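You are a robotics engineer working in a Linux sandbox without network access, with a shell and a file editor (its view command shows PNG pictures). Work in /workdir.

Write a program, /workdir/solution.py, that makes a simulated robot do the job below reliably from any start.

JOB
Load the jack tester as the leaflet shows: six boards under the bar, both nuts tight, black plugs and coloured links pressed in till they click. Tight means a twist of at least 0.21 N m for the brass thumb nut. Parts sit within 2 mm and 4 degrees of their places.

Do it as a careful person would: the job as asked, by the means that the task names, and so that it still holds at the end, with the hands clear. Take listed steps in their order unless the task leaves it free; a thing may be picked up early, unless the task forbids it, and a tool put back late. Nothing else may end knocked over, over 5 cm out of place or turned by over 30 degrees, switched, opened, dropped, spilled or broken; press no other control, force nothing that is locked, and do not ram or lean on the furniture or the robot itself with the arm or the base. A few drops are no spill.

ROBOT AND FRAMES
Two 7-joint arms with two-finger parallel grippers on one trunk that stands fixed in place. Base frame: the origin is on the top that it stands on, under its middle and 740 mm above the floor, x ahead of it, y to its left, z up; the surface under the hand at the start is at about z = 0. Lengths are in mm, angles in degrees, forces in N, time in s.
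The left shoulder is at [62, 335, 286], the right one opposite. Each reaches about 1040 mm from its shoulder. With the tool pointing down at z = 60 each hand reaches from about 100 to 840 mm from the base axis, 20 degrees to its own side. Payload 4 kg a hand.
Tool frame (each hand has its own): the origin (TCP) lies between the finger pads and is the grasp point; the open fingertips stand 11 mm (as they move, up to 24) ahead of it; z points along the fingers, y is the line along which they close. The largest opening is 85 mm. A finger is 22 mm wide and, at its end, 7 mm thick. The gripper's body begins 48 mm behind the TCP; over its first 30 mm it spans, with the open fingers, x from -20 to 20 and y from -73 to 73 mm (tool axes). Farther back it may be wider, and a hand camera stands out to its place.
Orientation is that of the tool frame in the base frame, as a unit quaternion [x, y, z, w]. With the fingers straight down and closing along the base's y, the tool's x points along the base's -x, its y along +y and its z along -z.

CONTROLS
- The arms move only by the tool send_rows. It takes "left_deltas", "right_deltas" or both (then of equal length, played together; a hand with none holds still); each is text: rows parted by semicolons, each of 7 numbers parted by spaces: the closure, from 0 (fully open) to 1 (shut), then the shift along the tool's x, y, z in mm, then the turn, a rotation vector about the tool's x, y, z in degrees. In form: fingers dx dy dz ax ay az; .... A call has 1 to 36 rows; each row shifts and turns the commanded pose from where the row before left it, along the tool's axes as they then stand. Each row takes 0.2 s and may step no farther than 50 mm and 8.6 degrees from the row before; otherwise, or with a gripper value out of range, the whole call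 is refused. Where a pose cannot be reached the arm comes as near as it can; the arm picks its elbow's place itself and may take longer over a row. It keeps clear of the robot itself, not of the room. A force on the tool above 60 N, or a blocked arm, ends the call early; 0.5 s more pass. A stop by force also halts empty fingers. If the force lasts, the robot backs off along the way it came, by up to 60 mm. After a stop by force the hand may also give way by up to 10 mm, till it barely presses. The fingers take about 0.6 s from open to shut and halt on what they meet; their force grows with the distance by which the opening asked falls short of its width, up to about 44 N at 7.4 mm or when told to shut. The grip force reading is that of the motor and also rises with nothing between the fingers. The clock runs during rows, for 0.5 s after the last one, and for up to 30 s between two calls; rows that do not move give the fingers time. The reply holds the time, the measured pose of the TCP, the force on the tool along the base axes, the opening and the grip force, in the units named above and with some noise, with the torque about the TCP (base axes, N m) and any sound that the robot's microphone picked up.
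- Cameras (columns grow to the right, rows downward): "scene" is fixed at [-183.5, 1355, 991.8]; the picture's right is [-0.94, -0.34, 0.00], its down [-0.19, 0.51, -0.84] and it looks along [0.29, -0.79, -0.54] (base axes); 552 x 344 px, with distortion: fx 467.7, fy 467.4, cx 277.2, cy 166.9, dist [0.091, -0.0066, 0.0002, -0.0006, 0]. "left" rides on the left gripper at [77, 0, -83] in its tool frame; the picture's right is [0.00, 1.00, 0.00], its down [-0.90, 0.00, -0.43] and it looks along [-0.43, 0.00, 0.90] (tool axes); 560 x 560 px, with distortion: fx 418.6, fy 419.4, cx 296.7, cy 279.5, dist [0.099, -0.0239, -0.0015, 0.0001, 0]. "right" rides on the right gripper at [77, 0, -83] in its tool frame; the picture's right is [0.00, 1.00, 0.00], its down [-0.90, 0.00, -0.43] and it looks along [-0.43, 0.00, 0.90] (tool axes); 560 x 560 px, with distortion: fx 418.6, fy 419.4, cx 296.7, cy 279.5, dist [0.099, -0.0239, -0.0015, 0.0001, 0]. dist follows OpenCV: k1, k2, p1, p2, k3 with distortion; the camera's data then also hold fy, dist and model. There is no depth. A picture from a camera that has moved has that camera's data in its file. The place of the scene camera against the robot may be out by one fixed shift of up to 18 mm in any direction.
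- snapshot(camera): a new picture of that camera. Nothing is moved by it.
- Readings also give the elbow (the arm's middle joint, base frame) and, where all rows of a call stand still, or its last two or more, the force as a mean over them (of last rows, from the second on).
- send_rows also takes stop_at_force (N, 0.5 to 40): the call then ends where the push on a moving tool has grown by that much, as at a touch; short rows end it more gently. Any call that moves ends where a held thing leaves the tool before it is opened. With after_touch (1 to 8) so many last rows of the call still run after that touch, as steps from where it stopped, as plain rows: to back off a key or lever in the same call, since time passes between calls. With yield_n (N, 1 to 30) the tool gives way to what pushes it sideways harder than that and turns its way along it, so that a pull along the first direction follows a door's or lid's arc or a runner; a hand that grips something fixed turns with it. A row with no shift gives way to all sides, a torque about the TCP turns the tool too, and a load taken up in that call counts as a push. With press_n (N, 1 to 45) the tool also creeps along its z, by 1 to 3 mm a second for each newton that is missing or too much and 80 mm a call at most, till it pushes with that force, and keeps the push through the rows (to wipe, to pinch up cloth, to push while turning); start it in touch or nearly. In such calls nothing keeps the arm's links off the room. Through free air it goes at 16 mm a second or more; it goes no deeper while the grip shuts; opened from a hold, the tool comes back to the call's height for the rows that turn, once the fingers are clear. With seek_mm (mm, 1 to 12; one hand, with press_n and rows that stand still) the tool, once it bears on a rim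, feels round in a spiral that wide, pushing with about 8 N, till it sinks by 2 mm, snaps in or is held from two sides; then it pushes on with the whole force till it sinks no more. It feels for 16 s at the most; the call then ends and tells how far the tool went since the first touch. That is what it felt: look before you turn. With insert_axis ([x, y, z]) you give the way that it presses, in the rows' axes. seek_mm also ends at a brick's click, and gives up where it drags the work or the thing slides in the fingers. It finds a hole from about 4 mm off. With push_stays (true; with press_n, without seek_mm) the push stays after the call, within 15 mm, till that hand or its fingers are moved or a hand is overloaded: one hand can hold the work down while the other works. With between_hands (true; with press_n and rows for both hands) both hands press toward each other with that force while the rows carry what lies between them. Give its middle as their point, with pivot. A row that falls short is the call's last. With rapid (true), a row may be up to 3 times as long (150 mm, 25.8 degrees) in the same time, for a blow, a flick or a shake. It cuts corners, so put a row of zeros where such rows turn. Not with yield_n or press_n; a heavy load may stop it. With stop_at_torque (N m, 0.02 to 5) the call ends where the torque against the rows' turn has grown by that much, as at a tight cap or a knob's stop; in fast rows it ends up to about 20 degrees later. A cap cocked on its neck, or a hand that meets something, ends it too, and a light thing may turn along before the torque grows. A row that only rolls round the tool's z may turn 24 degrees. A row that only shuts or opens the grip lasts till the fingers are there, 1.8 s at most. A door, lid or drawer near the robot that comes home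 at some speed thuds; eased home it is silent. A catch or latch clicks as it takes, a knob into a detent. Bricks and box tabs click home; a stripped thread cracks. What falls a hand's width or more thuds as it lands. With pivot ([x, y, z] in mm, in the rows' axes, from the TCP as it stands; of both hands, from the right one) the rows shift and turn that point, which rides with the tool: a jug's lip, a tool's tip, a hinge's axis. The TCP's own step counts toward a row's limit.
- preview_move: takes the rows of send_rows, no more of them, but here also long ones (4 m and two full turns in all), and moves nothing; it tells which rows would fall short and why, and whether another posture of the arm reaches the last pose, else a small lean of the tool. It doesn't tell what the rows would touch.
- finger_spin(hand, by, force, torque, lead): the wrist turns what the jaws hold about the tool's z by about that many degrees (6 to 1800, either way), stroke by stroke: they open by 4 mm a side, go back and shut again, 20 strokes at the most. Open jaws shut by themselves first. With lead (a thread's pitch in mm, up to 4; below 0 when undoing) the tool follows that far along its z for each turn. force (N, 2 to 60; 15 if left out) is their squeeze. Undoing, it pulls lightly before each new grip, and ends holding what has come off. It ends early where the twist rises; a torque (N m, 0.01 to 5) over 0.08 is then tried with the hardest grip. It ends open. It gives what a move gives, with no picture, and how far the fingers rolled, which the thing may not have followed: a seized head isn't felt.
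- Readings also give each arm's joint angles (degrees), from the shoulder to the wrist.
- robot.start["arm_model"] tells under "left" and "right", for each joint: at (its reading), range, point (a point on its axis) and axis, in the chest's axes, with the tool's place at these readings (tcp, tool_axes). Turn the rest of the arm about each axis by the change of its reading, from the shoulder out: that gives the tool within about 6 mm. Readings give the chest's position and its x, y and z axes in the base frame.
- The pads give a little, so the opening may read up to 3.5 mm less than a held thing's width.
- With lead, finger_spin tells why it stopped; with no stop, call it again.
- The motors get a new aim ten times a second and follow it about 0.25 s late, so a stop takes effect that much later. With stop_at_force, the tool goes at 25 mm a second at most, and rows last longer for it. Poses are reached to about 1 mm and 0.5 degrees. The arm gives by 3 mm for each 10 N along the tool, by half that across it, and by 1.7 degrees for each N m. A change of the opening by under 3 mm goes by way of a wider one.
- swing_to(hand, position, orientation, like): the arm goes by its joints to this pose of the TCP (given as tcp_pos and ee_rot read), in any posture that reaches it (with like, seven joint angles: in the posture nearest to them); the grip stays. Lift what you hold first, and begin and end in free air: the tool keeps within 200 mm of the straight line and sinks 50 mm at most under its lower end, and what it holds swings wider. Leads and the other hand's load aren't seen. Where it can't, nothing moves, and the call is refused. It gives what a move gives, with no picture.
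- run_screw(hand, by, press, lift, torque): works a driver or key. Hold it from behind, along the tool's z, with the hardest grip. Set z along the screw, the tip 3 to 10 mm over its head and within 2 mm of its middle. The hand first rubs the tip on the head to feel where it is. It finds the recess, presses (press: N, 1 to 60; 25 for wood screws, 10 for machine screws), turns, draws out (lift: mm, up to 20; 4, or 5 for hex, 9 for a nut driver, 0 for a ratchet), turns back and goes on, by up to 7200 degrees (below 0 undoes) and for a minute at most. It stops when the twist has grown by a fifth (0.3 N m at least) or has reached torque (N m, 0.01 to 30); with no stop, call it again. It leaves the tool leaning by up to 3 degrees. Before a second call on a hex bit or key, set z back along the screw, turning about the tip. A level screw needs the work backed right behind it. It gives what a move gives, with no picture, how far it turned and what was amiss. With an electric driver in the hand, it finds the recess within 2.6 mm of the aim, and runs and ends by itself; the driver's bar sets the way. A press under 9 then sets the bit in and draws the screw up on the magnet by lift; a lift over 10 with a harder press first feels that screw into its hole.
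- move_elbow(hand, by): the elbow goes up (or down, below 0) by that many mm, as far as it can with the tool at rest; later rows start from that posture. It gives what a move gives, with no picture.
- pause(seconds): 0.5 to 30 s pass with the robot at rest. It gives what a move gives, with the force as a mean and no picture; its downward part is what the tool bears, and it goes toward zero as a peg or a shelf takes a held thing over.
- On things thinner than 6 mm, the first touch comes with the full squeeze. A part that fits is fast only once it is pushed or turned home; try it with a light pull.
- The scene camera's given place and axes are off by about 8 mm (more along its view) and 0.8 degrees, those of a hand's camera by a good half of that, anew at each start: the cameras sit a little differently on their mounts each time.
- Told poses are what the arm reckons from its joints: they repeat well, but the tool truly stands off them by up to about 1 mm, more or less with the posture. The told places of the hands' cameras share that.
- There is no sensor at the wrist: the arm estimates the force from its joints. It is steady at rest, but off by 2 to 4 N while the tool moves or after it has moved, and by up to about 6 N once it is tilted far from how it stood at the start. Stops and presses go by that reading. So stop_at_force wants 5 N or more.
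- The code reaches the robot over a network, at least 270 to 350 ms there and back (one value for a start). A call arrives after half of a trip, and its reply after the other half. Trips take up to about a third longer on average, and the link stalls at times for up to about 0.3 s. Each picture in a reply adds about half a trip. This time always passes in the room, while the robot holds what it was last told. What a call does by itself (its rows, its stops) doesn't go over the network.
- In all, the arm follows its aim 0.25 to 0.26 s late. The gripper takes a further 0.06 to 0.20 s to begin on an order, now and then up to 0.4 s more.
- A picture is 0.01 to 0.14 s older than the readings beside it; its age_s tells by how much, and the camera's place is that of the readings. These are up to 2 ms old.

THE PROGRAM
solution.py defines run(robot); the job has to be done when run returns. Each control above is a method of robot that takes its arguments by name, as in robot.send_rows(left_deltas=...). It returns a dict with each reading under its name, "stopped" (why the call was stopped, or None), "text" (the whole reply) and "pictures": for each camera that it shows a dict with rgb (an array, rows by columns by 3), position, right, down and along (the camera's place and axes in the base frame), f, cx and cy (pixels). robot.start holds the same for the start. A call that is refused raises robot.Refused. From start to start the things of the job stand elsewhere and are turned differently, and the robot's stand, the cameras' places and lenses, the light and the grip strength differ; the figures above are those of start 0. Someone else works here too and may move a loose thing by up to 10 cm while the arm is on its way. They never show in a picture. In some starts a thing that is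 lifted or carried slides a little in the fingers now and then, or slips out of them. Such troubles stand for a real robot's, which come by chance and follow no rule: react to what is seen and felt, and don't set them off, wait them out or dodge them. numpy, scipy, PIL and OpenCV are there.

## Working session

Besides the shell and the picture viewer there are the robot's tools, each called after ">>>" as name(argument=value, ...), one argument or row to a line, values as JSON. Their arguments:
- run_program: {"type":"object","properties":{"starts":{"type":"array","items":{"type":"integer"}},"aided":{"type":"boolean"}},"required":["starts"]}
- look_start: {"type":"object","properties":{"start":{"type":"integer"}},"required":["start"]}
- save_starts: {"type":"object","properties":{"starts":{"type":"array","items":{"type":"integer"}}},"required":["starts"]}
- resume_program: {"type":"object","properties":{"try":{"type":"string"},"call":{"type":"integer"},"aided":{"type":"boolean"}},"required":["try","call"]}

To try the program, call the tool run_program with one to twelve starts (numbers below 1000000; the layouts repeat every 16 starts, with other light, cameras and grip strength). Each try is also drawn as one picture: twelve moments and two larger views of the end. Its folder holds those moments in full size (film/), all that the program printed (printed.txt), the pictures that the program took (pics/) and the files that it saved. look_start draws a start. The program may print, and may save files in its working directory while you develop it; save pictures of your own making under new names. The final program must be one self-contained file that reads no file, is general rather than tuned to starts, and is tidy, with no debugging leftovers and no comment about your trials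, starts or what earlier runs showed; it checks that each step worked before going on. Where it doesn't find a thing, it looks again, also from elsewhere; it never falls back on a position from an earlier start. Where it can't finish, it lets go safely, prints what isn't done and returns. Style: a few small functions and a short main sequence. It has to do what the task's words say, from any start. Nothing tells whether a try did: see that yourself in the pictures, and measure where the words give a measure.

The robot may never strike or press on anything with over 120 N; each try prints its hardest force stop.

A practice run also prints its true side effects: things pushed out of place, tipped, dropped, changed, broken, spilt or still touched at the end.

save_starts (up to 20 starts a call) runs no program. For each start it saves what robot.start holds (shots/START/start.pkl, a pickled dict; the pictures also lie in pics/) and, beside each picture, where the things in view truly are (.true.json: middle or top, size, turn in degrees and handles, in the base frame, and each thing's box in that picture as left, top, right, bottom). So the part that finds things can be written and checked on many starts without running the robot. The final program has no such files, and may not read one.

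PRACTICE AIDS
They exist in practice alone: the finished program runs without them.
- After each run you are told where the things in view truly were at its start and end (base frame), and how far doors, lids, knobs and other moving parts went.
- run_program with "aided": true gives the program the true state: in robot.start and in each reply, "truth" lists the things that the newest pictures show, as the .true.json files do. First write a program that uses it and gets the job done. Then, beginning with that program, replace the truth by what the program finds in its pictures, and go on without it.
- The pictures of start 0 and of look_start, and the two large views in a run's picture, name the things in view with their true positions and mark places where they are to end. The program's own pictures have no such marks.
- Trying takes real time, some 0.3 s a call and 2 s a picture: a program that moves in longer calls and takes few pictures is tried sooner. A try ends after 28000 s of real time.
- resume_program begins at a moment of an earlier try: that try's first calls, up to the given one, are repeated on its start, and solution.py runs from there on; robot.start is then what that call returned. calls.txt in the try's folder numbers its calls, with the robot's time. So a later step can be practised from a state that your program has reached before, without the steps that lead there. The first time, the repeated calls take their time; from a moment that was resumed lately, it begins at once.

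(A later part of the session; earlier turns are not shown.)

```bash
cd /workdir/dev; cat src/60_cell.py src/65_look.py src/90_job.py
```

```text
# ---------------------------------------------------------------- moving about the bench

def raised(chain, joints, height):
    """The posture with the hand lifted by about that much."""
    lifted = chain.like(joints, moved(chain.forward(joints)[0], height * Z))
    if np.isfinite(chain.strain(lifted)) and np.abs(lifted - joints).max() < 60:
        return lifted
    return joints - np.eye(7)[1] * chain.signs[1] * height / 6


def waypoints(arm, start, goal, scattered):
    """Postures that a route may lead through: the two ends, some above and behind them, recent and random ones."""
    chain, stops = arm.chain, [start, goal] + arm.trail[-10:] * bool(scattered)
    for end in (start, goal):
        back = chain.like(end, chain.forward(end)[0] @ frame(-70 * Z))
        lifted = [raised(chain, end, height) for height in (45, 100, 170, 260)]
        tucked = np.r_[end[0], np.array([-18, 0, 105, 0, 93]) * chain.signs[1:6], end[6]]
        stops += lifted + [back, tucked, np.where(np.isin(np.arange(7), (1, 3)), arm.parked, lifted[1])]
    random = np.random.default_rng(scattered)
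    between = start + (goal - start) * random.choice((0, 0.5, 1), (scattered, 1))
    spread = random.normal((0, -20, 0, -10, 0, 0, 0), (35, 20, 25, 25, 25, 30, 30), (scattered, 7))
    stops = np.vstack([stops, between + spread * random.uniform(0.2, 1.3, (scattered, 1))])
    return stops[np.r_[True, True, np.isfinite(chain.strain(stops[2:]))]]


class Cell(Scene):
    """The robot and what is known of the bench."""

    def __init__(self, robot):
        readings = dict(robot.start)
        self.robot = robot
        self.arms = [Arm(robot, side, readings) for side in ("left", "right")]
        self.tried_grips = []
        super().__init__(MAST + BEHIND + [solid for arm in self.arms for solid in arm.column])

    def other(self, arm):
        return self.arms[arm is self.arms[0]]

    def tries(self, part):
        return sum(norm(tool[:3, 3] - part.middle) < 40 for _, tool in self.tried_grips)

    def room(self, arm, joints, gap, solids, enough=25.0):
        """The clearance of the arm, its hand and its load in each posture."""
        tools = arm.chain.forward(joints)[0]
        gaps = np.minimum(hand_clearance(tools, gap, solids, enough),
                          clearance(arm.chain.balls(joints), solids, Chain.RADII, enough))
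        if arm.load:
            points = carry(tools @ arm.load.in_hand, arm.load.part.kind.points)
            gaps = np.minimum(gaps, clearance(points, solids, 0, enough))
        return gaps

    def route(self, arm, goal, solids):
        """The postures of a short way to the goal that keeps clear of the solids, low if there is a load; or None."""
        ends = np.array([arm.joints, goal])
        at_ends = self.room(arm, ends, arm.gap, solids)

        def is_free(a, b):
            path = np.linspace(a, b, int(np.abs(b - a).max() / 2.5) + 2)
            wanted = np.minimum(20, (at_ends - 1.5 + 0.6 * np.abs(path[:, None] - ends).max(-1)).min(1))
            return all((self.room(arm, path[n::4], arm.gap, solids) > wanted[n::4]).all() for n in range(min(4, len(path))))

        for scattered in (0, 60) if at_ends[1] > 0 else ():
            stops = waypoints(arm, *ends, scattered)
            stops = np.vstack([ends, stops[2:][self.room(arm, stops[2:], arm.gap, solids) > 20]])
            fall = np.maximum(0, arm.chain.forward(stops)[0][:, 2, 3] - 130) * bool(arm.load)
            lengths = np.abs((stops[:, None] - stops) * (1.5, 1.5, 1, 1, 1, 1, 0.7)).max(-1) + 25 + 0.4 * (fall[:, None] + fall)
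            checked = set()
            while len(checked) < 300:
                total, onward = dijkstra(lengths, indices=1, return_predecessors=True)
                if np.isinf(total[0]):
                    break
                way = [0]
                while way[-1] != 1:
                    a, b = way[-1], onward[way[-1]]
                    fresh = (a, b) not in checked
                    checked.add((a, b))
                    if fresh and not is_free(stops[a], stops[b]):
                        lengths[a, b] = lengths[b, a] = np.inf
                        break
                    way.append(b)
                else:
                    return stops[way[1:]]
        return None

    def travel(self, arm, goal, make_way=True):
        """Take the arm through free air to a posture; the other arm gives way if it has to and holds nothing."""
        other, solids = self.other(arm), self.obstacles(arm.load and arm.load.part)
        if make_way and not other.load:
            if self.room(arm, np.linspace(arm.joints, goal, 12)[2:], arm.gap, other.solids(other.joints), 50).min() < 50:
                self.park(other)
        stops = self.route(arm, goal, solids + other.solids(other.joints))
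        if stops is None and make_way and not other.load:
            self.park(other)
            stops = self.route(arm, goal, solids + other.solids(other.joints))
        if stops is None:
            raise NoWay(f"no free way for the {arm.side} arm")
        for stop in stops:
            arm.trail.append(arm.joints)
            arm.swing(arm.joints, stop)

    def park(self, arm):
        goal = np.r_[arm.parked[:6], np.clip(arm.joints[6], -150, 150)]
        if arm.joints[5] * goal[5] < 0:
            goal[4:6] = np.copysign(155, arm.joints[4]), -goal[5]
        if np.abs(goal - arm.joints).max() > 30:
            with suppress(NoWay):
                self.travel(arm, goal, make_way=False)

    def snap(self, arm):
        picture = self.robot.snapshot(camera=arm.side)["pictures"][arm.side]
        return View(picture, arm.told, arm, arm.gap, self.other(arm).silhouette())

    def snap_both(self):
        return [self.snap(arm) for arm in self.arms]

    def anchored(self, view):
        """A picture of the tester, with the camera's place corrected by where it shows the nest."""
        cover = [solid for part in self.parts for solid in part.solids()]
        seen = fit(nest_shape(), self.tester, [view], cover, (0.6, 0.6, 0.3, 0.02, 0.02, 0.1), reach=2)
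        view.told = inv(view.arm.correction) @ self.tester @ inv(seen) @ view.tool
        return view

    def look(self, target, distance, slant=20, arms=None, apart=(), drawback=lambda sights: 0):
        """Picture a place from about that distance and slant, and not from where the `apart` views were."""
        sights = combined(turned(Z, np.arange(0, 360, 30)), turned(Y, 180 - np.arange(10, 61, 10)))
        cost = np.abs(angle_between(sights[:, :3, 2], -Z) - slant) / 12 + drawback(sights[:, :3, 2])
        for view in apart:
            cost += np.maximum(0, 45 - angle_between(sights[:, :3, 2], target - view.eye)) / 5
        aims, cost = combined(sights, turned(Z, np.arange(0, 360, 45))), np.repeat(cost, 8)
        busy = [solid for arm in self.arms if arm.load for solid in arm.solids(arm.joints)]
        solids, options = self.obstacles(), []
        for arm, stretch in product(arms or self.arms, (1, 1.3, 1.7)):
            tools = frame(target) @ aims @ frame(-distance * stretch * Z) @ inv(arm.mount)
            joints = arm.chain.inverse(tools, SWIVELS[:6], FLIPS[:6])
            total = arm.chain.strain(joints) + np.nan_to_num(norm(joints - arm.joints, axis=-1)) / 100
            for n, k in enumerate(total.argmin(1)):
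                options.append((total[n, k] + cost[n] + 5 * (stretch - 1), arm, joints[n, k], tools[n]))
        tries = 0
        for total, arm, joints, tool in sorted(options, key=lambda option: option[0])[:400]:
            if not np.isfinite(total) or tool[2, 3] < 85 or self.room(arm, joints[None], OPEN, busy, 60)[0] < 60:
                continue
            in_sight = first_hits((tool @ arm.mount)[:3, 3], target[None], self.standing + self.fixtures).min() > 0.97
            if in_sight and tries < 6 and self.room(arm, joints[None], OPEN, solids)[0] > 22:
                tries += 1
                with suppress(NoWay):
                    self.travel(arm, joints)
                    return self.snap(arm)
        raise NoWay("no place to look from")
# ---------------------------------------------------------------- finding things

def tester_in(view):
    """The tester's frame, roughly, if the picture shows its whole nest."""
    nest, (red, _, blue) = nest_shape(), np.moveaxis(np.log(view.rgb + np.float32(6)), -1, 0)
    for level in (0.5, 0.3, 0.15):
        for contour in cv2.findContours(np.uint8(red - blue > level), cv2.RETR_LIST, cv2.CHAIN_APPROX_SIMPLE)[0]:
            if cv2.contourArea(contour) < 2000:
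                continue
            middle, size, yaw = cv2.minAreaRect(view.on_level(contour, DECK + 2)[:, :2].astype(np.float32))
            if abs(max(size) - 253) < 20 and abs(min(size) - 62) < 10:
                poses = combined(frame((*middle, 0), (yaw + 90 * (size[0] > size[1])) * Z), HALF_TURN,
                                 frame(lattice((26, 26), (-16, 16), (0, 0), 8)))
                poses = [fit(nest, pose, [view], [], (20, 20, 0.01, 0.01, 0.01, 5), reach=5) for pose in poses]
                best = max(poses, key=lambda pose: agreement(nest, pose, view, [])[0])
                borne, length, _ = agreement(nest[-6:], fit(nest, best, [view], [], (9, 9, 20, 1, 1, 2)), view, [])
                if borne > 0.25 * length:
                    return best
    return None


def find_tester(cell):
    here = np.mean([arm.tool[1, 3] for arm in cell.arms])
    for slant, y in product((20, 40), (here, 0, 250, 500, -250, -500)):
        with suppress(Setback):
            tester = tester_in(cell.look(np.array([300, y, DECK]), 480, slant))
            if tester is not None:
                return tester
    raise Setback("the tester is not in sight")


def learn_camera(cell, arm, guess):
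    """Calibrate one camera. Returns where it finds the tester, and its pictures."""
    target = carry(guess, np.array([(-10, 0, 45)]))[0]
    for slant in (30, 40, 20):
        views = []
        for _ in range(3):
            views.append(cell.look(target, 240, slant, [arm], views))
        for shift in (0 * Y, -9 * Y, 9 * Y, -7 * X, 7 * X):
            arm.mount = CAMERA
            tester = calibrate(arm, views, moved(guess, shift))
            borne, length, _ = np.sum([agreement(nest_shape(), tester, view, []) for view in views], 0)
            if borne > 0.7 * length:
                return tester, views
    raise Setback(f"the {arm.side} camera could not be calibrated")


def learn_station(cell):
    """Find the tester, calibrate both cameras on it and map what stands round it. Returns the pictures."""
    cell.set_tester(find_tester(cell))
    views, found = [], []
    for arm in cell.arms:
        tester, own = learn_camera(cell, arm, found[0] if found else cell.tester)
        views += own
        found.append(tester)
    shift, turn = offset(np.eye(4), moved(found[0], *np.divide(offset(*found), 2)))
    cell.set_tester(frame(shift * (1, 1, 0), turn * Z))
    for arm, tester in zip(cell.arms, found):
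        arm.correction = cell.tester @ inv(tester)
    cell.fit_leaflets(views)
    return views


def survey(cell, views):
    """Picture the whole work area and list the parts on it."""
    for x, y in ((130, -360), (-180, -360), (-180, -120), (110, -120), (110, 130), (-180, 130), (-160, 380), (110, 380)):
        with suppress(Setback):
            views.append(cell.look(carry(cell.tester, np.array([(x, y, 45)]))[0], 380, 20))
    cell.fit_leaflets(views)
    cell.find_parts(views[::-1])


def look_round(cell, place, distance, extent, slant=30, kinds=None):
    """Look at a place from two sides and update what is known of the parts round it. Returns the pictures."""
    views = []
    for _ in range(2):
        views.append(cell.look(place, distance, slant, apart=views))
    cell.review(views, place, extent, kinds)
    return views


def hunting_grounds(cell, kind):
    """Places all over the bench, those near a kind's holder first, with a slant for each of three rounds."""
    holder = {BOARD: (0, 260, 0), BAR: (140, 0, 0)}.get(kind, (0, -260, 0))
    places = np.array(list(product((-270, -130, 0, 130, 250), range(-540, 541, 180), [45.0])))
    return product((30, 50, 10), carry(cell.tester, places[np.argsort(norm(places - holder, axis=1))]))


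def hunt(cell, kind, grounds):
    """Search on from close by till a loose part of this kind is known, and a little longer if it was often tried in vain."""
    for looks in count():
        known = cell.loose(kind)
        if known and (looks >= 4 or min(map(cell.tries, known)) < 3):
            return
        slant, place = next(grounds, (None, None))
        if slant:
            with suppress(Setback):
                look_round(cell, place, 260, 140, slant, [kind])
        elif not known:
            raise Setback(f"no loose {kind.name} is in sight")


def inspect(cell, part):
    """The part as a close look finds it now; if it is not where it was, it is sought round there."""
    place, (distance, extent) = part.middle, (260, 190) if part.kind is BAR else (170, 90)
    place[2] = 10 + 100 * (1 - first_hits(place * (1, 1, 0) + 100 * Z, place[None] * (1, 1, 0), cell.supports(part)).min())
    part.score, part.evidence = 0, -np.inf
    try:
        views = look_round(cell, place, distance, extent)
    finally:
        cell.parts = [other for other in cell.parts if other is not part]
    for seat in cell.seats_under(part, (20, 80, 180)):
        cell.admit(cell.refined(part.kind, moved(seat.poses[0], np.outer((0, 5, 10), Z)), views, 3))
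    near = [other for other in cell.loose(part.kind) if norm(other.middle - place) < 55 and set(views) & set(other.views)]
    if not near:
        look_round(cell, place, 300, 170, 20)
        raise Setback(f"no {part.kind.name} is where one was expected")
    return min(near, key=lambda other: norm(other.middle - place))


def watch_load(cell, arm):
    """Pictures of a held part: by its own hand's camera and, if there is room, by the other hand's from the side."""
    part, views = arm.load.part, [cell.snap(arm)]
    points = carry(part.pose, part.kind.points[::1 + len(part.kind.points) // 150])
    distance, hand = 300 if part.kind is BAR else 220, arm.silhouette()

    def drawback(sights):
        unseen = np.array([hidden(part.middle - distance * sight, points, hand).mean() for sight in sights])
        return 8 * unseen + 5 * np.maximum(0, 0.6 - np.abs(sights @ arm.tool[:3, 1]))

    with suppress(NoWay):
        views.append(cell.look(part.middle, distance, 55, [cell.other(arm)], views, drawback))
    return [cell.anchored(view) for view in views]


def measure_load(cell, arm, views):
    """Find how the part now sits between the fingers: it may have slid or swung, or not have squared up."""
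    grip, kind, cover = arm.load, arm.load.part.kind, cell.cover()
    play = 0.5 + norm(offset(np.eye(4), grip.askew)[1])
    pinch = frame((tip_reach(grip.hold.width) - 6) * Z)
    slips = list(pinch @ turned(Y, np.array([0, -7, 7, -15, 15, -28, 28])) @ inv(pinch)) + list(frame([4 * X, -4 * X, 4 * Z]))
    found = [judged(kind, fit(kind.shape, arm.tool @ slip @ grip.in_hand, views, cover,
                              (0.6, 0.3, 0.6, play, 2, play + 4 * (kind is BOARD)), arm.tool[:3, :3], 2.5), views, cover)
             for slip in slips + [inv(grip.askew)] * bool(play > 1)]
    best = max(found, key=lambda part: part.score + 0.08 * (part is found[0]))
    if best.score > 0.3:
        grip.in_hand = inv(arm.tool) @ best.pose
    return best
# ---------------------------------------------------------------- the job

def choose(cell, seat):
    """The loose part that is easiest to take to a seat. One that lies on the tester is in the way and goes first."""
    def effort(part):
        grip, direct = plan_grip(cell, part, seat)
        doubt = 30 * max(0, 0.7 - part.score) + 4 * cell.tries(part)
        return (grip.cost if grip else 20) + 8 * (not direct) + doubt - 15 * cell.is_over(CASE, part.middle)

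    parts = cell.loose(seat.kind)
    return min(parts, key=effort) if len(parts) > 1 else parts[0]


def grasp(cell, part, seat, spare):
    """Close a hand on a part in the best grip that an arm can get to, if any; returns what plan_grip does."""
    for _ in range(10):
        grip, direct = plan_grip(cell, part, seat, 4, spare)
        with suppress(NoWay):
            if grip:
                take_hold(cell, grip)
            return grip, direct
    return None, False


def take(cell, part, seat):
    """Pick a part up, or else a neighbour that is in the way. Returns what plan_grip does."""
    neighbours = [other for other in cell.loose() if other is not part and norm(other.middle - part.middle) < 70]
    for taken, spare in product([part] + neighbours, (1.2, 0.2)):
        grip, direct = grasp(cell, taken, seat, spare)
        if grip:
            way = cell.way_out(taken)
            if way.any():
                ease_along(grip.arm, way)
            grip.arm.load = grip
            pull_up(grip.arm, 55)
            return grip, direct
    cell.tried_grips.append((None, part.pose))
    raise Setback(f"there is no room to grip the {part.kind.name}")


def retighten(cell, nut, seat):
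    """Take hold of a nut that is already on its stud, and turn it till it is tight."""
    nut.pose = seat.poses[0]
    grip, direct = plan_grip(cell, nut, seat)
    if not direct:
        raise Setback("there is no room to turn the nut")
    take_hold(cell, grip)
    cell.park(cell.other(grip.arm))
    tighten(grip.arm, grip.tool)
    let_go(grip.arm)


def fill(cell, seat):
    """Bring a part to a seat, by way of the bench where it needs another grip."""
    part = choose(cell, seat)
    for _ in range(4):
        part = inspect(cell, part)
        for under in cell.seats_under(part, (3, 9, 8) if part.kind is NUT else (1.2, 1.2, 2.5)):
            if part.kind is NUT:
                retighten(cell, part, under)
            return confirm(cell, under, part, cell.snap_both())
        grip, direct = take(cell, part, seat)
        if direct:
            put_in(cell, grip.arm, seat)
            return confirm(cell, seat, grip.part, cell.snap_both())
        lay_down(cell, grip.arm, seat)


def empty_hands(cell, seat):
    """Put down whatever is held, and open the fingers."""
    for arm in cell.arms:
        with suppress(Setback):
            if arm.load:
                lay_down(cell, arm, seat)
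        with suppress(Setback):
            if arm.load:
                arm.shift(-arm.tool[2, 3] * Z, step=5, stop_at_force=6)
        if arm.fingers:
            let_go(arm)


def audit(cell, seats):
    """Look the tester over, and check that these parts are still in their seats."""
    views = []
    for y in (-70, 70, 0):
        views.append(cell.look(carry(cell.tester, np.array([(0, y, 55)]))[0], 300, 35, apart=views))
    for seat in seats:
        confirm(cell, seat, seat.part, views)


def do_step(cell, seats):
    """Fill the seats of one step of the leaflet, trying again after setbacks."""
    hunts = {seat.kind: hunting_grounds(cell, seat.kind) for seat in seats}
    for _ in range(4 * len(seats) + 12):
        empty = [seat for seat in seats if not seat.part]
        if empty:
            hunt(cell, empty[0].kind, hunts[empty[0].kind])
        try:
            if not empty:
                return audit(cell, seats)
            fill(cell, empty[0])
        except Setback as setback:
            print(f"Trying again: {setback}.")
            empty_hands(cell, (empty or seats)[0])
    raise Setback("there were too many setbacks")


def run(robot):
    cell = Cell(robot)
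    try:
        survey(cell, learn_station(cell))
        for seats in cell.steps:
            do_step(cell, seats)
        print("The tester is loaded.")
    except Setback as setback:
        missing = [seat.kind.name for seats in cell.steps for seat in seats if not seat.part]
        print(f"Not done, because {setback}:", ", ".join(missing) if cell.steps else "everything")
    for arm in cell.arms:
        with suppress(Setback):
            cell.park(arm)
```

```bash
cd /workdir/dev; cat src/50_parts.py
```

```text
# ---------------------------------------------------------------- the loose parts

@dataclass(eq=False)
class Kind:
    """What is known beforehand about one sort of part. Directions and points are in the part's own frame."""
    name: str
    count: int
    shape: list
    colour: str  # its main colour, with the middle and the radius of that patch
    middle: tuple
    radius: float
    rests: list  # the directions that are up when it lies on a flat surface
    leans: np.ndarray  # other directions that may be up
    lays: list  # how it may be laid down: the direction that is up, how far off that it may be let go, and a cost
    round: bool = False
    pins: float = 0.0  # how deep it stands in the tray when upright

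    @cached_property
    def solids(self):
        return [solid for solid in self.shape if (solid.high - solid.low).min() > 1]

    @cached_property
    def points(self):
        """Points all over its surface."""
        points = []
        for solid in self.solids:
            middle = solid.points.mean(0)
            cage = np.vstack([lattice(*zip(solid.low, solid.high), 7), (*middle[:2], solid.low[2])])
            points += [cage + (middle - cage) * np.array([first_hits(p, middle[None], [solid])[0] for p in cage])]
        return np.vstack(points)

    @cached_property
    def sketches(self):
        """Its outline from each of the SIGHTS, cut down to the same number of points, and a weight for its length."""
        outlines = [outline(self.shape, 400 * sight, 2.0) for sight in SIGHTS]
        lengths = np.array([len(points) for points, _, _ in outlines])
        return [np.array([arrays[n][np.linspace(0, len(arrays[n]) - 1, 44).astype(int)] for arrays in outlines], kind)
                for n, kind in enumerate((np.float32, np.float32, int))] + [(lengths / lengths.max()) ** 0.2]

    @cached_property
    def attitudes(self):
        """The ways in which it may lie, each with its patch over the origin and its lowest point on z = 0."""
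        poses = upright(np.vstack([self.rests, self.leans])) @ frame(-np.array(self.middle))
        poses[:, 2, 3] -= carry(poses, self.points)[..., 2].min(1)
        return combined(ROLLS, poses)


def leaning(angles, ways=1):
    return combined(turned(Z, np.arange(ways) * 360 / ways), turned(Y, np.array(angles)))[:, :3, 2]


SIGHTS = directions(160)
TOPPLED = [(0, 0.56, -0.83), (0, -0.88, -0.46), (0.86, 0, -0.5), (-0.86, 0, -0.5)]  # a board on its jack and one edge
BOARD = Kind("board", 6, board_shape(), "white", (0, -5, 1.6), 16, [Z], np.vstack([leaning([20], 6), TOPPLED]), [(Z, 35, 0)])
BAR = Kind("bar", 1, bar_shape(), "hole", (0, 0, 4), 6, [Z], np.array([(0, y, 1) for y in (-1.2, -0.4, 0.4, 1.2)]),
           [(Z, 0, 0), (-Z, 0, 0)] + [(np.array(up), 0, 3) for up in product([0], (0.8, -0.8), (0.6, -0.6))])
NUT = Kind("nut", 2, nut_shape(), "brass", (0, 0, 0), 13, [Z, X, -Z], leaning([15, 30, 45, 60, 75, 120, 150]),
           [(Z, 30, 0), (X, 5, 6)], True)
PLUG = Kind("plug", 6, plug_shape(), "black", (0, 0, 9), 8, [Z, X], leaning([15, 30, 45, 60, 75, 105, 125]),
            [(X, 30, 0)], True, 13.5)
LINKS = [Kind(f"{colour} link", 1, link_shape(colour), colour, (0, 0, 7.4), 12, [Z, Y, -Z, X],
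              np.array([up for up in directions(50) if up[1] > 0]),
              [(Y, 30, 0), (-Y, 30, 0), (X, 15, 0), (-X, 15, 0), (Z, 0, 0)], False, 15) for colour in SOCKET_YS]
KINDS = [BAR, BOARD, *LINKS, NUT, PLUG]


@dataclass(eq=False)
class Part:
    kind: Kind
    pose: np.ndarray
    score: float = 0.0  # the share of its outline that the pictures bear out
    evidence: float = 0.0  # the same in mm, less what they contradict
    views: list = field(default_factory=list)  # the pictures that show it where it is now
    seated: bool = False

    @property
    def middle(self):
        return carry(self.pose, np.array([self.kind.middle]))[0]

    def solids(self):
        return placed(self.kind.solids, self.pose)

    def overlaps(self, other):
        core = carry(self.pose, 0.7 * self.kind.points + 0.3 * np.array(self.kind.middle))
        return clearance(carry(inv(other.pose), core), other.kind.solids, enough=0) < -1


@dataclass(eq=False)
class Seat:
    """Where a part belongs: its equally good poses there, and how high above them it is lined up."""
    kind: Kind
    poses: np.ndarray
    height: float
    lean: float  # how far from upright the hand may be as it puts the part in
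    part: Part = None

    def misfit(self, pose):
        """How far a pose is off the seat: sideways, in height and in angle."""
        shift = pose[:3, 3] - self.poses[0, :3, 3]
        axes = [2] if self.kind.round else [0, 2]
        angles = np.max([angle_between(self.poses[:, :3, n], pose[:3, n]) for n in axes], 0)
        return np.array([norm(shift[:2]), abs(shift[2]), angles.min()])


def leaflet_steps(tester):
    """The seats, step by step in the leaflet's order."""
    def at(x, y, z, yaw, *turns):
        return combined(tester @ frame((x, y, z), yaw * Z), *turns)

    return [[Seat(BOARD, at(JACK_X - 8, y, DECK, -90), 9, 32) for y in JACK_YS],
            [Seat(BAR, at(JACK_X, 0, DECK + 14, 90, HALF_TURN, turned(X, np.array([0, 180]))), 23, 32)],
            [Seat(NUT, at(JACK_X, y, DECK + 25.5, 0, ROLLS), 14, 6) for y in STUD_YS],
            [Seat(PLUG, at(JACK_X, y, DECK + 26.5, 0, ROLLS), 17, MOST_LEAN) for y in JACK_YS],
            [Seat(link, at(SOCKET_X, SOCKET_YS[link.colour], DECK + 6.5, 90, HALF_TURN), 19, MOST_LEAN) for link in LINKS]]


def judged(kind, pose, views, cover):
    """A part in this pose, with what the pictures say to it."""
    borne, length, visible = np.array([agreement(kind.shape, pose, view, cover) for view in views]).T
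    return Part(kind, pose, borne.sum() / max(length.sum(), 1) * ramp(visible.sum(), 0.1, 0.7),
                borne.sum() - 0.45 * length.sum(), [view for view, share in zip(views, visible) if share > 0.3])


def rough_scores(kind, poses, view, margin):
    """How well a part in each of many poses would explain the picture."""
    sights = (unit(np.einsum("nij,ni->nj", poses[:, :3, :3], view.eye - poses[:, :3, 3])) @ SIGHTS.T).argmax(1)
    points, normals, colours, weights = kind.sketches
    inner, outer = (view.sample(view.project((points + step * normals)[sights], poses)) for step in (-margin, margin))
    colours = colours[sights]
    contrast = np.einsum("npc,npc->np", inner - outer, CHANNELS[colours]) / (inner[..., 1] + outer[..., 1] + 30)
    return np.mean(view.likeness(inner, colours) * (0.15 + ramp(contrast, 0.02, 0.2)), 1) * weights[sights]


def climb(kind, poses, views, freedom):
    """Poses improved by small random steps, the best first, and their scores. Freedom scales shifts and turns."""
    random, swing = np.random.default_rng(0), min(1, 25 / np.ptp(kind.points[:, 0]))
    for shift, turn, margin in ((1.2, 7, 1.8), (0.6, 4, 1.2)):
        steps = random.normal(size=(30 * len(poses), 6)) * freedom
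        poses = moved(np.repeat(poses, 30, 0), shift * steps[:, :3], turn * swing * steps[:, 3:])
        scores = np.mean([rough_scores(kind, poses, view, margin) for view in views], 0).reshape(-1, 30)
        poses, scores = poses[scores.argmax(1) + 30 * np.arange(len(scores))], scores.max(1)
    return poses[np.argsort(-scores)], -np.sort(-scores)


def search(kind, poses, views):
    """The few best poses near first guesses that were made for the first view, the likeliest of them first."""
    def likeliest(poses, count):
        return poses[np.argsort(-sum(rough_scores(kind, poses, view, 2.5) for view in views))[:count]]

    free, origins = poses[:120], poses[:120, :3, 3]
    if len(views) > 1:
        free = np.concatenate([moved(free, views[0].slid(origins, origins[:, 2] + up) - origins) for up in range(-8, 29, 4)])
    free, scores = climb(kind, likeliest(free, 20), views, np.ones(6))
    best = []
    for pose in free[scores > max(0.33, 0.85 * scores[0])]:
        if all(norm(pose[:3, 3] - other[:3, 3]) > 5 or angle_between(pose[:3, 2], other[:3, 2]) > 15 for other in best):
            best.append(pose)
    flats = [climb(kind, likeliest(poses[poses[:, 2, :3] @ up > 0.999][:100], 6), views, np.array([1.5, 1.5, 0, 0, 0, 1]))
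             for up in kind.rests if best]
    return best[:2] + [flat[0] for flat, flat_scores in flats if flat_scores[0] > max(0.33, 0.6 * scores[0])]


def plan_view(view, middle, extent, step):
    """A level square grid of points round a middle, and their colours in the picture."""
    ticks = np.arange(-extent, extent, step)
    grid = np.stack(np.meshgrid(middle[0] + ticks, middle[1] + ticks, middle[2]), -1)[:, :, 0]
    return grid, view.sample(view.project(grid.astype(np.float32)))


def patches(kind, view, middle, extent):
    """Points level with the middle that lie in line with blobs of a kind's main colour, the clearest first."""
    grid, samples = plan_view(view, middle, extent + 3 * kind.radius, kind.radius / 4)
    colour = COLOURS.index(kind.colour)
    contrast = cv2.morphologyEx(samples @ CHANNELS[colour], cv2.MORPH_TOPHAT, np.ones((13, 13))) / (samples[..., 1] + 15)
    like = view.likeness(samples, colour) * (0.3 + 0.7 * ramp(contrast, 0.08, 0.3))
    blobs = cv2.GaussianBlur(like, (0, 0), 2.2) - cv2.GaussianBlur(like, (0, 0), 5.5)
    peaks = (blobs > 0.15) & (blobs == cv2.dilate(blobs, np.ones((9, 9))))
    points = grid[peaks][np.argsort(-blobs[peaks])]
    return points[np.abs(points - middle).max(1) < extent]


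def long_edges(view, middle, extent):
    """The ends of the long straight edges in a picture, as points level with the middle."""
    grid, samples = plan_view(view, middle, extent, 1.5)
    lines = cv2.createLineSegmentDetector().detect(np.uint8(samples[..., 0].clip(0, 255)))[0]
    ends = grid[0, 0] + 1.5 * np.reshape([] if lines is None else lines, (-1, 2, 2)) @ np.eye(2, 3)
    return ends[np.abs(norm(ends[:, 1] - ends[:, 0], axis=1) - 240) < 110]


def guesses(kind, view, foot, sunk):
    """Poses of a part whose patch is in line with a point of the surface that it lies on."""
    poses = combined(frame(foot + lattice((-1, 1), (-1, 1), (0, 0), 1) * kind.radius * 0.28), kind.attitudes)
    poses[poses[:, 2, 2] > 0.999, 2, 3] -= sunk
    heights = carry(poses, np.array([kind.middle]))[:, 0, 2]
    return moved(poses, (view.slid(foot, heights) - foot) * (1, 1, 0))


def bar_guesses(holes, edges):
    """Poses of the bar that put two of its holes on two of these points, or one of its corners on an edge's end."""
    def along(a, b):
        return frame(a, np.degrees(np.arctan2(*(b - a)[1::-1])) * Z)

    poses = []
    for a, b in combinations(holes, 2):
        pitches = round(norm(b - a) / 40)
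        if 1 <= pitches <= 3 and abs(norm(b - a) / pitches - 40) < 4:
            poses += [along((a + b) / 2, b) @ frame((20 * pitches - x, 0, -8)) for x in JACK_YS[:-pitches]]
    for a, b in edges:
        poses += list(combined([along(a, b), along(b, a)], frame(lattice((156, 156), (-15, 15), (-8, -8), 3))))
    return combined(poses, BAR.attitudes[:len(BAR.leans) + 1])


class Scene:
    """What is known of the bench, and how it is found in pictures."""

    def __init__(self, robot_body):
        self.robot_body = self.standing = robot_body
        self.fixtures = []
        self.leaflets = [easel(420, (-1500, 1500)), box((690, 900), (-1500, 1500), (0, 1500))]
        self.tester = None
        self.parts, self.steps = [], []

    def set_tester(self, tester):
        self.tester, self.fixtures, self.steps = tester, placed(fixture_shapes(), tester), leaflet_steps(tester)
        self.standing = self.robot_body + placed(neighbour_shapes(), tester)
        self.leaflets = [easel(160, (-1000, 350)).at(tester)]

    def loose(self, kind=None):
        return [part for part in self.parts if not part.seated and kind in (part.kind, None)]

    def seats_under(self, part, within):
        """The empty seats that a part is lined up with: sideways, in height and in angle."""
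        return [seat for seats in self.steps for seat in seats
                if seat.kind is part.kind and not seat.part and (seat.misfit(part.pose) < within).all()]

    def supports(self, without=None):
        seated = [solid for part in self.parts if part.seated and part is not without for solid in part.solids()]
        return [BENCH] + self.fixtures + seated

    def cover(self, without=None):
        return self.supports(without) + self.standing + self.leaflets

    def obstacles(self, without=None):
        loose = [solid for part in self.parts if not part.seated and part is not without for solid in part.solids()]
        return self.cover(without) + loose

    def is_over(self, fixture, point):
        return fixture.distance(carry(inv(self.tester), point[None])[0] * (1, 1, 0) + Z) < 0

    def way_out(self, part):
        """The way to the nearest hole for a plug that stands jammed in the tray beside the holes, else zero."""
        ways = TRAY_HOLES - carry(inv(self.tester) @ part.pose, np.array([(0, 0, -20)]))
        x, y, z = ways[norm(ways, axis=1).argmin()]
        jammed = part.kind is PLUG and part.pose[2, 2] > 0.97 and abs(x) > 2.5 and abs(y) < 4 and abs(z) < 5
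        return jammed * np.sign(x) * self.tester[:3, 0]

    def fit_leaflets(self, views):
        sheet = box((0, 297), (-210, 210), (-0.5, 0), "paper").at(turned(Y, -62))
        points, normals = rim(sheet, np.array([-300, 0, 500]), 30)
        self.leaflets = []
        for y, spare in ((0, easel(170, (-300, 320))), (-650, easel(205, (-950, -385)))):
            poses = self.tester @ frame(lattice((150, 270), (y - 160, y + 160), (0, 0), 7))
            scores = sum((view.likeness(view.sample(view.project(points - side * 7 * normals, poses)), COLOURS.index("paper"))
                          * side).sum(1) for view in views for side in (1, -1))
            pose = fit([sheet], poses[scores.argmax()], views, self.standing, (30, 30, 0.01, 0.01, 0.01, 5), reach=8)
            self.leaflets.append(easel(0, (-212, 212)).at(pose) if scores.max() > 5 else spare.at(self.tester))

    def feet(self, view, points):
        """Where the lines of sight through these points meet a surface on which a part could lie."""
        if not len(points):
            return points
        feet = view.eye + (points - view.eye) * np.minimum(first_hits(view.eye, points, self.supports()).min(1), 9)[:, None]
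        x, y, _ = carry(inv(self.tester), feet).T
        return feet[view.shows(feet, self.standing + self.leaflets) & (x > -345) & (x < 425) & (y > -690) & (y < 615)]

    def flattened(self, part, within=12, depth=3):
        """The pose in which a part would lie flat on the surface under it, if that is about how it lies."""
        ups = np.vstack([part.kind.rests, np.negative(part.kind.rests)]) @ part.pose[:3, :3].T
        if part.kind.round and abs(part.pose[2, 2]) < 0.5:
            ups = (Z - part.pose[2, 2] * part.pose[:3, 2])[None]
        up = ups[ups[:, 2].argmax()]
        pose = frame(part.middle) @ upright(up) @ frame(-part.middle) @ part.pose
        drops = np.arange(-3, depth, 0.1)
        poses = moved(pose, np.outer(-drops, Z))
        points = part.kind.points
        if pose[2, 2] > 0.99 and self.is_over(TRAY, part.middle):
            points = points[points[:, 2] > points[:, 2].min() + part.kind.pins - 0.1]
        touching = clearance(carry(poses, points), self.supports(), enough=1) < 0.05
        return poses[touching.argmax()] if angle_between(up, Z) < within and touching.argmax() else None

    def refined(self, kind, poses, views, reach=2.0):
        """The part that explains the pictures best, starting from these poses."""
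        cover, slack = self.cover(), (20, 20, 10 if len(views) > 1 else 1, 15, 15, 30)
        parts = [judged(kind, fit(kind.shape, pose, views, cover, slack, reach=reach), views, cover) for pose in poses]
        best = max(parts, key=lambda part: part.evidence, default=None)
        if not best or best.score < 0.45:
            return None
        pose = self.flattened(best)
        if pose is not None:
            flat = judged(kind, fit(kind.shape, pose, views, cover, (9, 9, 0.01, 0.01, 0.01, 30), reach=1.5), views, cover)
            return flat if flat.score > best.score - 0.04 else best
        return best

    def explains(self, view, point):
        """Whether a part that is well borne out lies in line with this point."""
        sure = [part for part in self.parts if part.seated or (part.score > 0.7 and len(part.views) > 1)]
        near = point + lattice((-4, 4), (-4, 4), (0, 0), 8)
        return bool(sure) and hidden(view.eye, 2 * near - view.eye, [solid for part in sure for solid in part.solids()]).any()

    def admit(self, part):
        """Add a part to those known, unless a better one is in its place. Of too many of a kind the least sure goes."""
        if part and part.score > 0.52 and clearance(part.middle[None], self.leaflets) > 0:
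            others = self.loose() if self.seats_under(part, (6, 20, 20)) else self.parts
            rivals = [other for other in others if other.overlaps(part) or part.overlaps(other)]
            if all(not other.seated and other.evidence < part.evidence for other in rivals):
                self.parts = [other for other in self.parts if other not in rivals] + [part]
            if sum(other.kind is part.kind for other in self.parts) > part.kind.count:
                self.parts.remove(min(self.loose(part.kind), key=lambda other: other.evidence))

    def loose_kinds(self):
        return [kind for kind in KINDS if sum(part.seated and part.kind is kind for part in self.parts) < kind.count]

    def find_parts(self, views, middle=None, extent=380, kinds=None):
        """Look for parts not yet known in pictures taken at about the same time."""
        for kind, view in product(kinds or self.loose_kinds(), views):
            centre = view.on_level((280, 250), 12)[0] if middle is None else view.slid(middle, 12)
            if kind is BAR:
                for level in (12, DECK + 22):
                    self.find_bar(view, views, view.slid(centre, level), extent)
                continue
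            for foot in self.feet(view, patches(kind, view, centre, extent)):
                if not self.explains(view, foot):
                    poses = guesses(kind, view, foot, kind.pins * self.is_over(TRAY, foot))
                    self.admit(self.examine(kind, poses, view, views))

    def find_bar(self, view, views, centre, extent):
        holes, edges = patches(BAR, view, centre, extent + 100), long_edges(view, centre, extent + 150)
        screens = self.standing + self.leaflets + self.fixtures[:1]
        poses = bar_guesses(holes[view.shows(holes, screens)][:50], edges[view.shows(edges.mean(1), screens)])
        self.admit(len(poses) and self.examine(BAR, poses, view, views))

    def examine(self, kind, poses, view, views):
        """The part that these guesses from one picture lead to, if any."""
        cover = self.cover()
        scores = rough_scores(kind, poses, view, 2.5)
        if scores.max() < 0.4:
            return None
        poses = poses[np.argsort(-scores)]
        body = carry(poses[0], kind.points[::5]) + 3 * Z
        worth = {other: other.shows(body, cover).mean() for other in views if other is not view}
        others = sorted((other for other in worth if worth[other] > 0.4), key=lambda other: -worth[other] * other.merit(body[0]))
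        views = [view] + others[:2]
        return self.refined(kind, search(kind, poses, views), views)

    def review(self, views, middle, extent, kinds=None):
        """Bring the list of parts round a place up to date."""
        for part in self.loose():
            if part in self.parts and clearance(middle[None], part.solids(), enough=extent) < extent:
                now = judged(part.kind, part.pose, views, self.obstacles(part))
                if len(now.views) > 1:
                    self.parts.remove(part)
                    self.admit(self.refined(part.kind, [part.pose], views, 3))
        self.find_parts(views, middle, extent, kinds)
```

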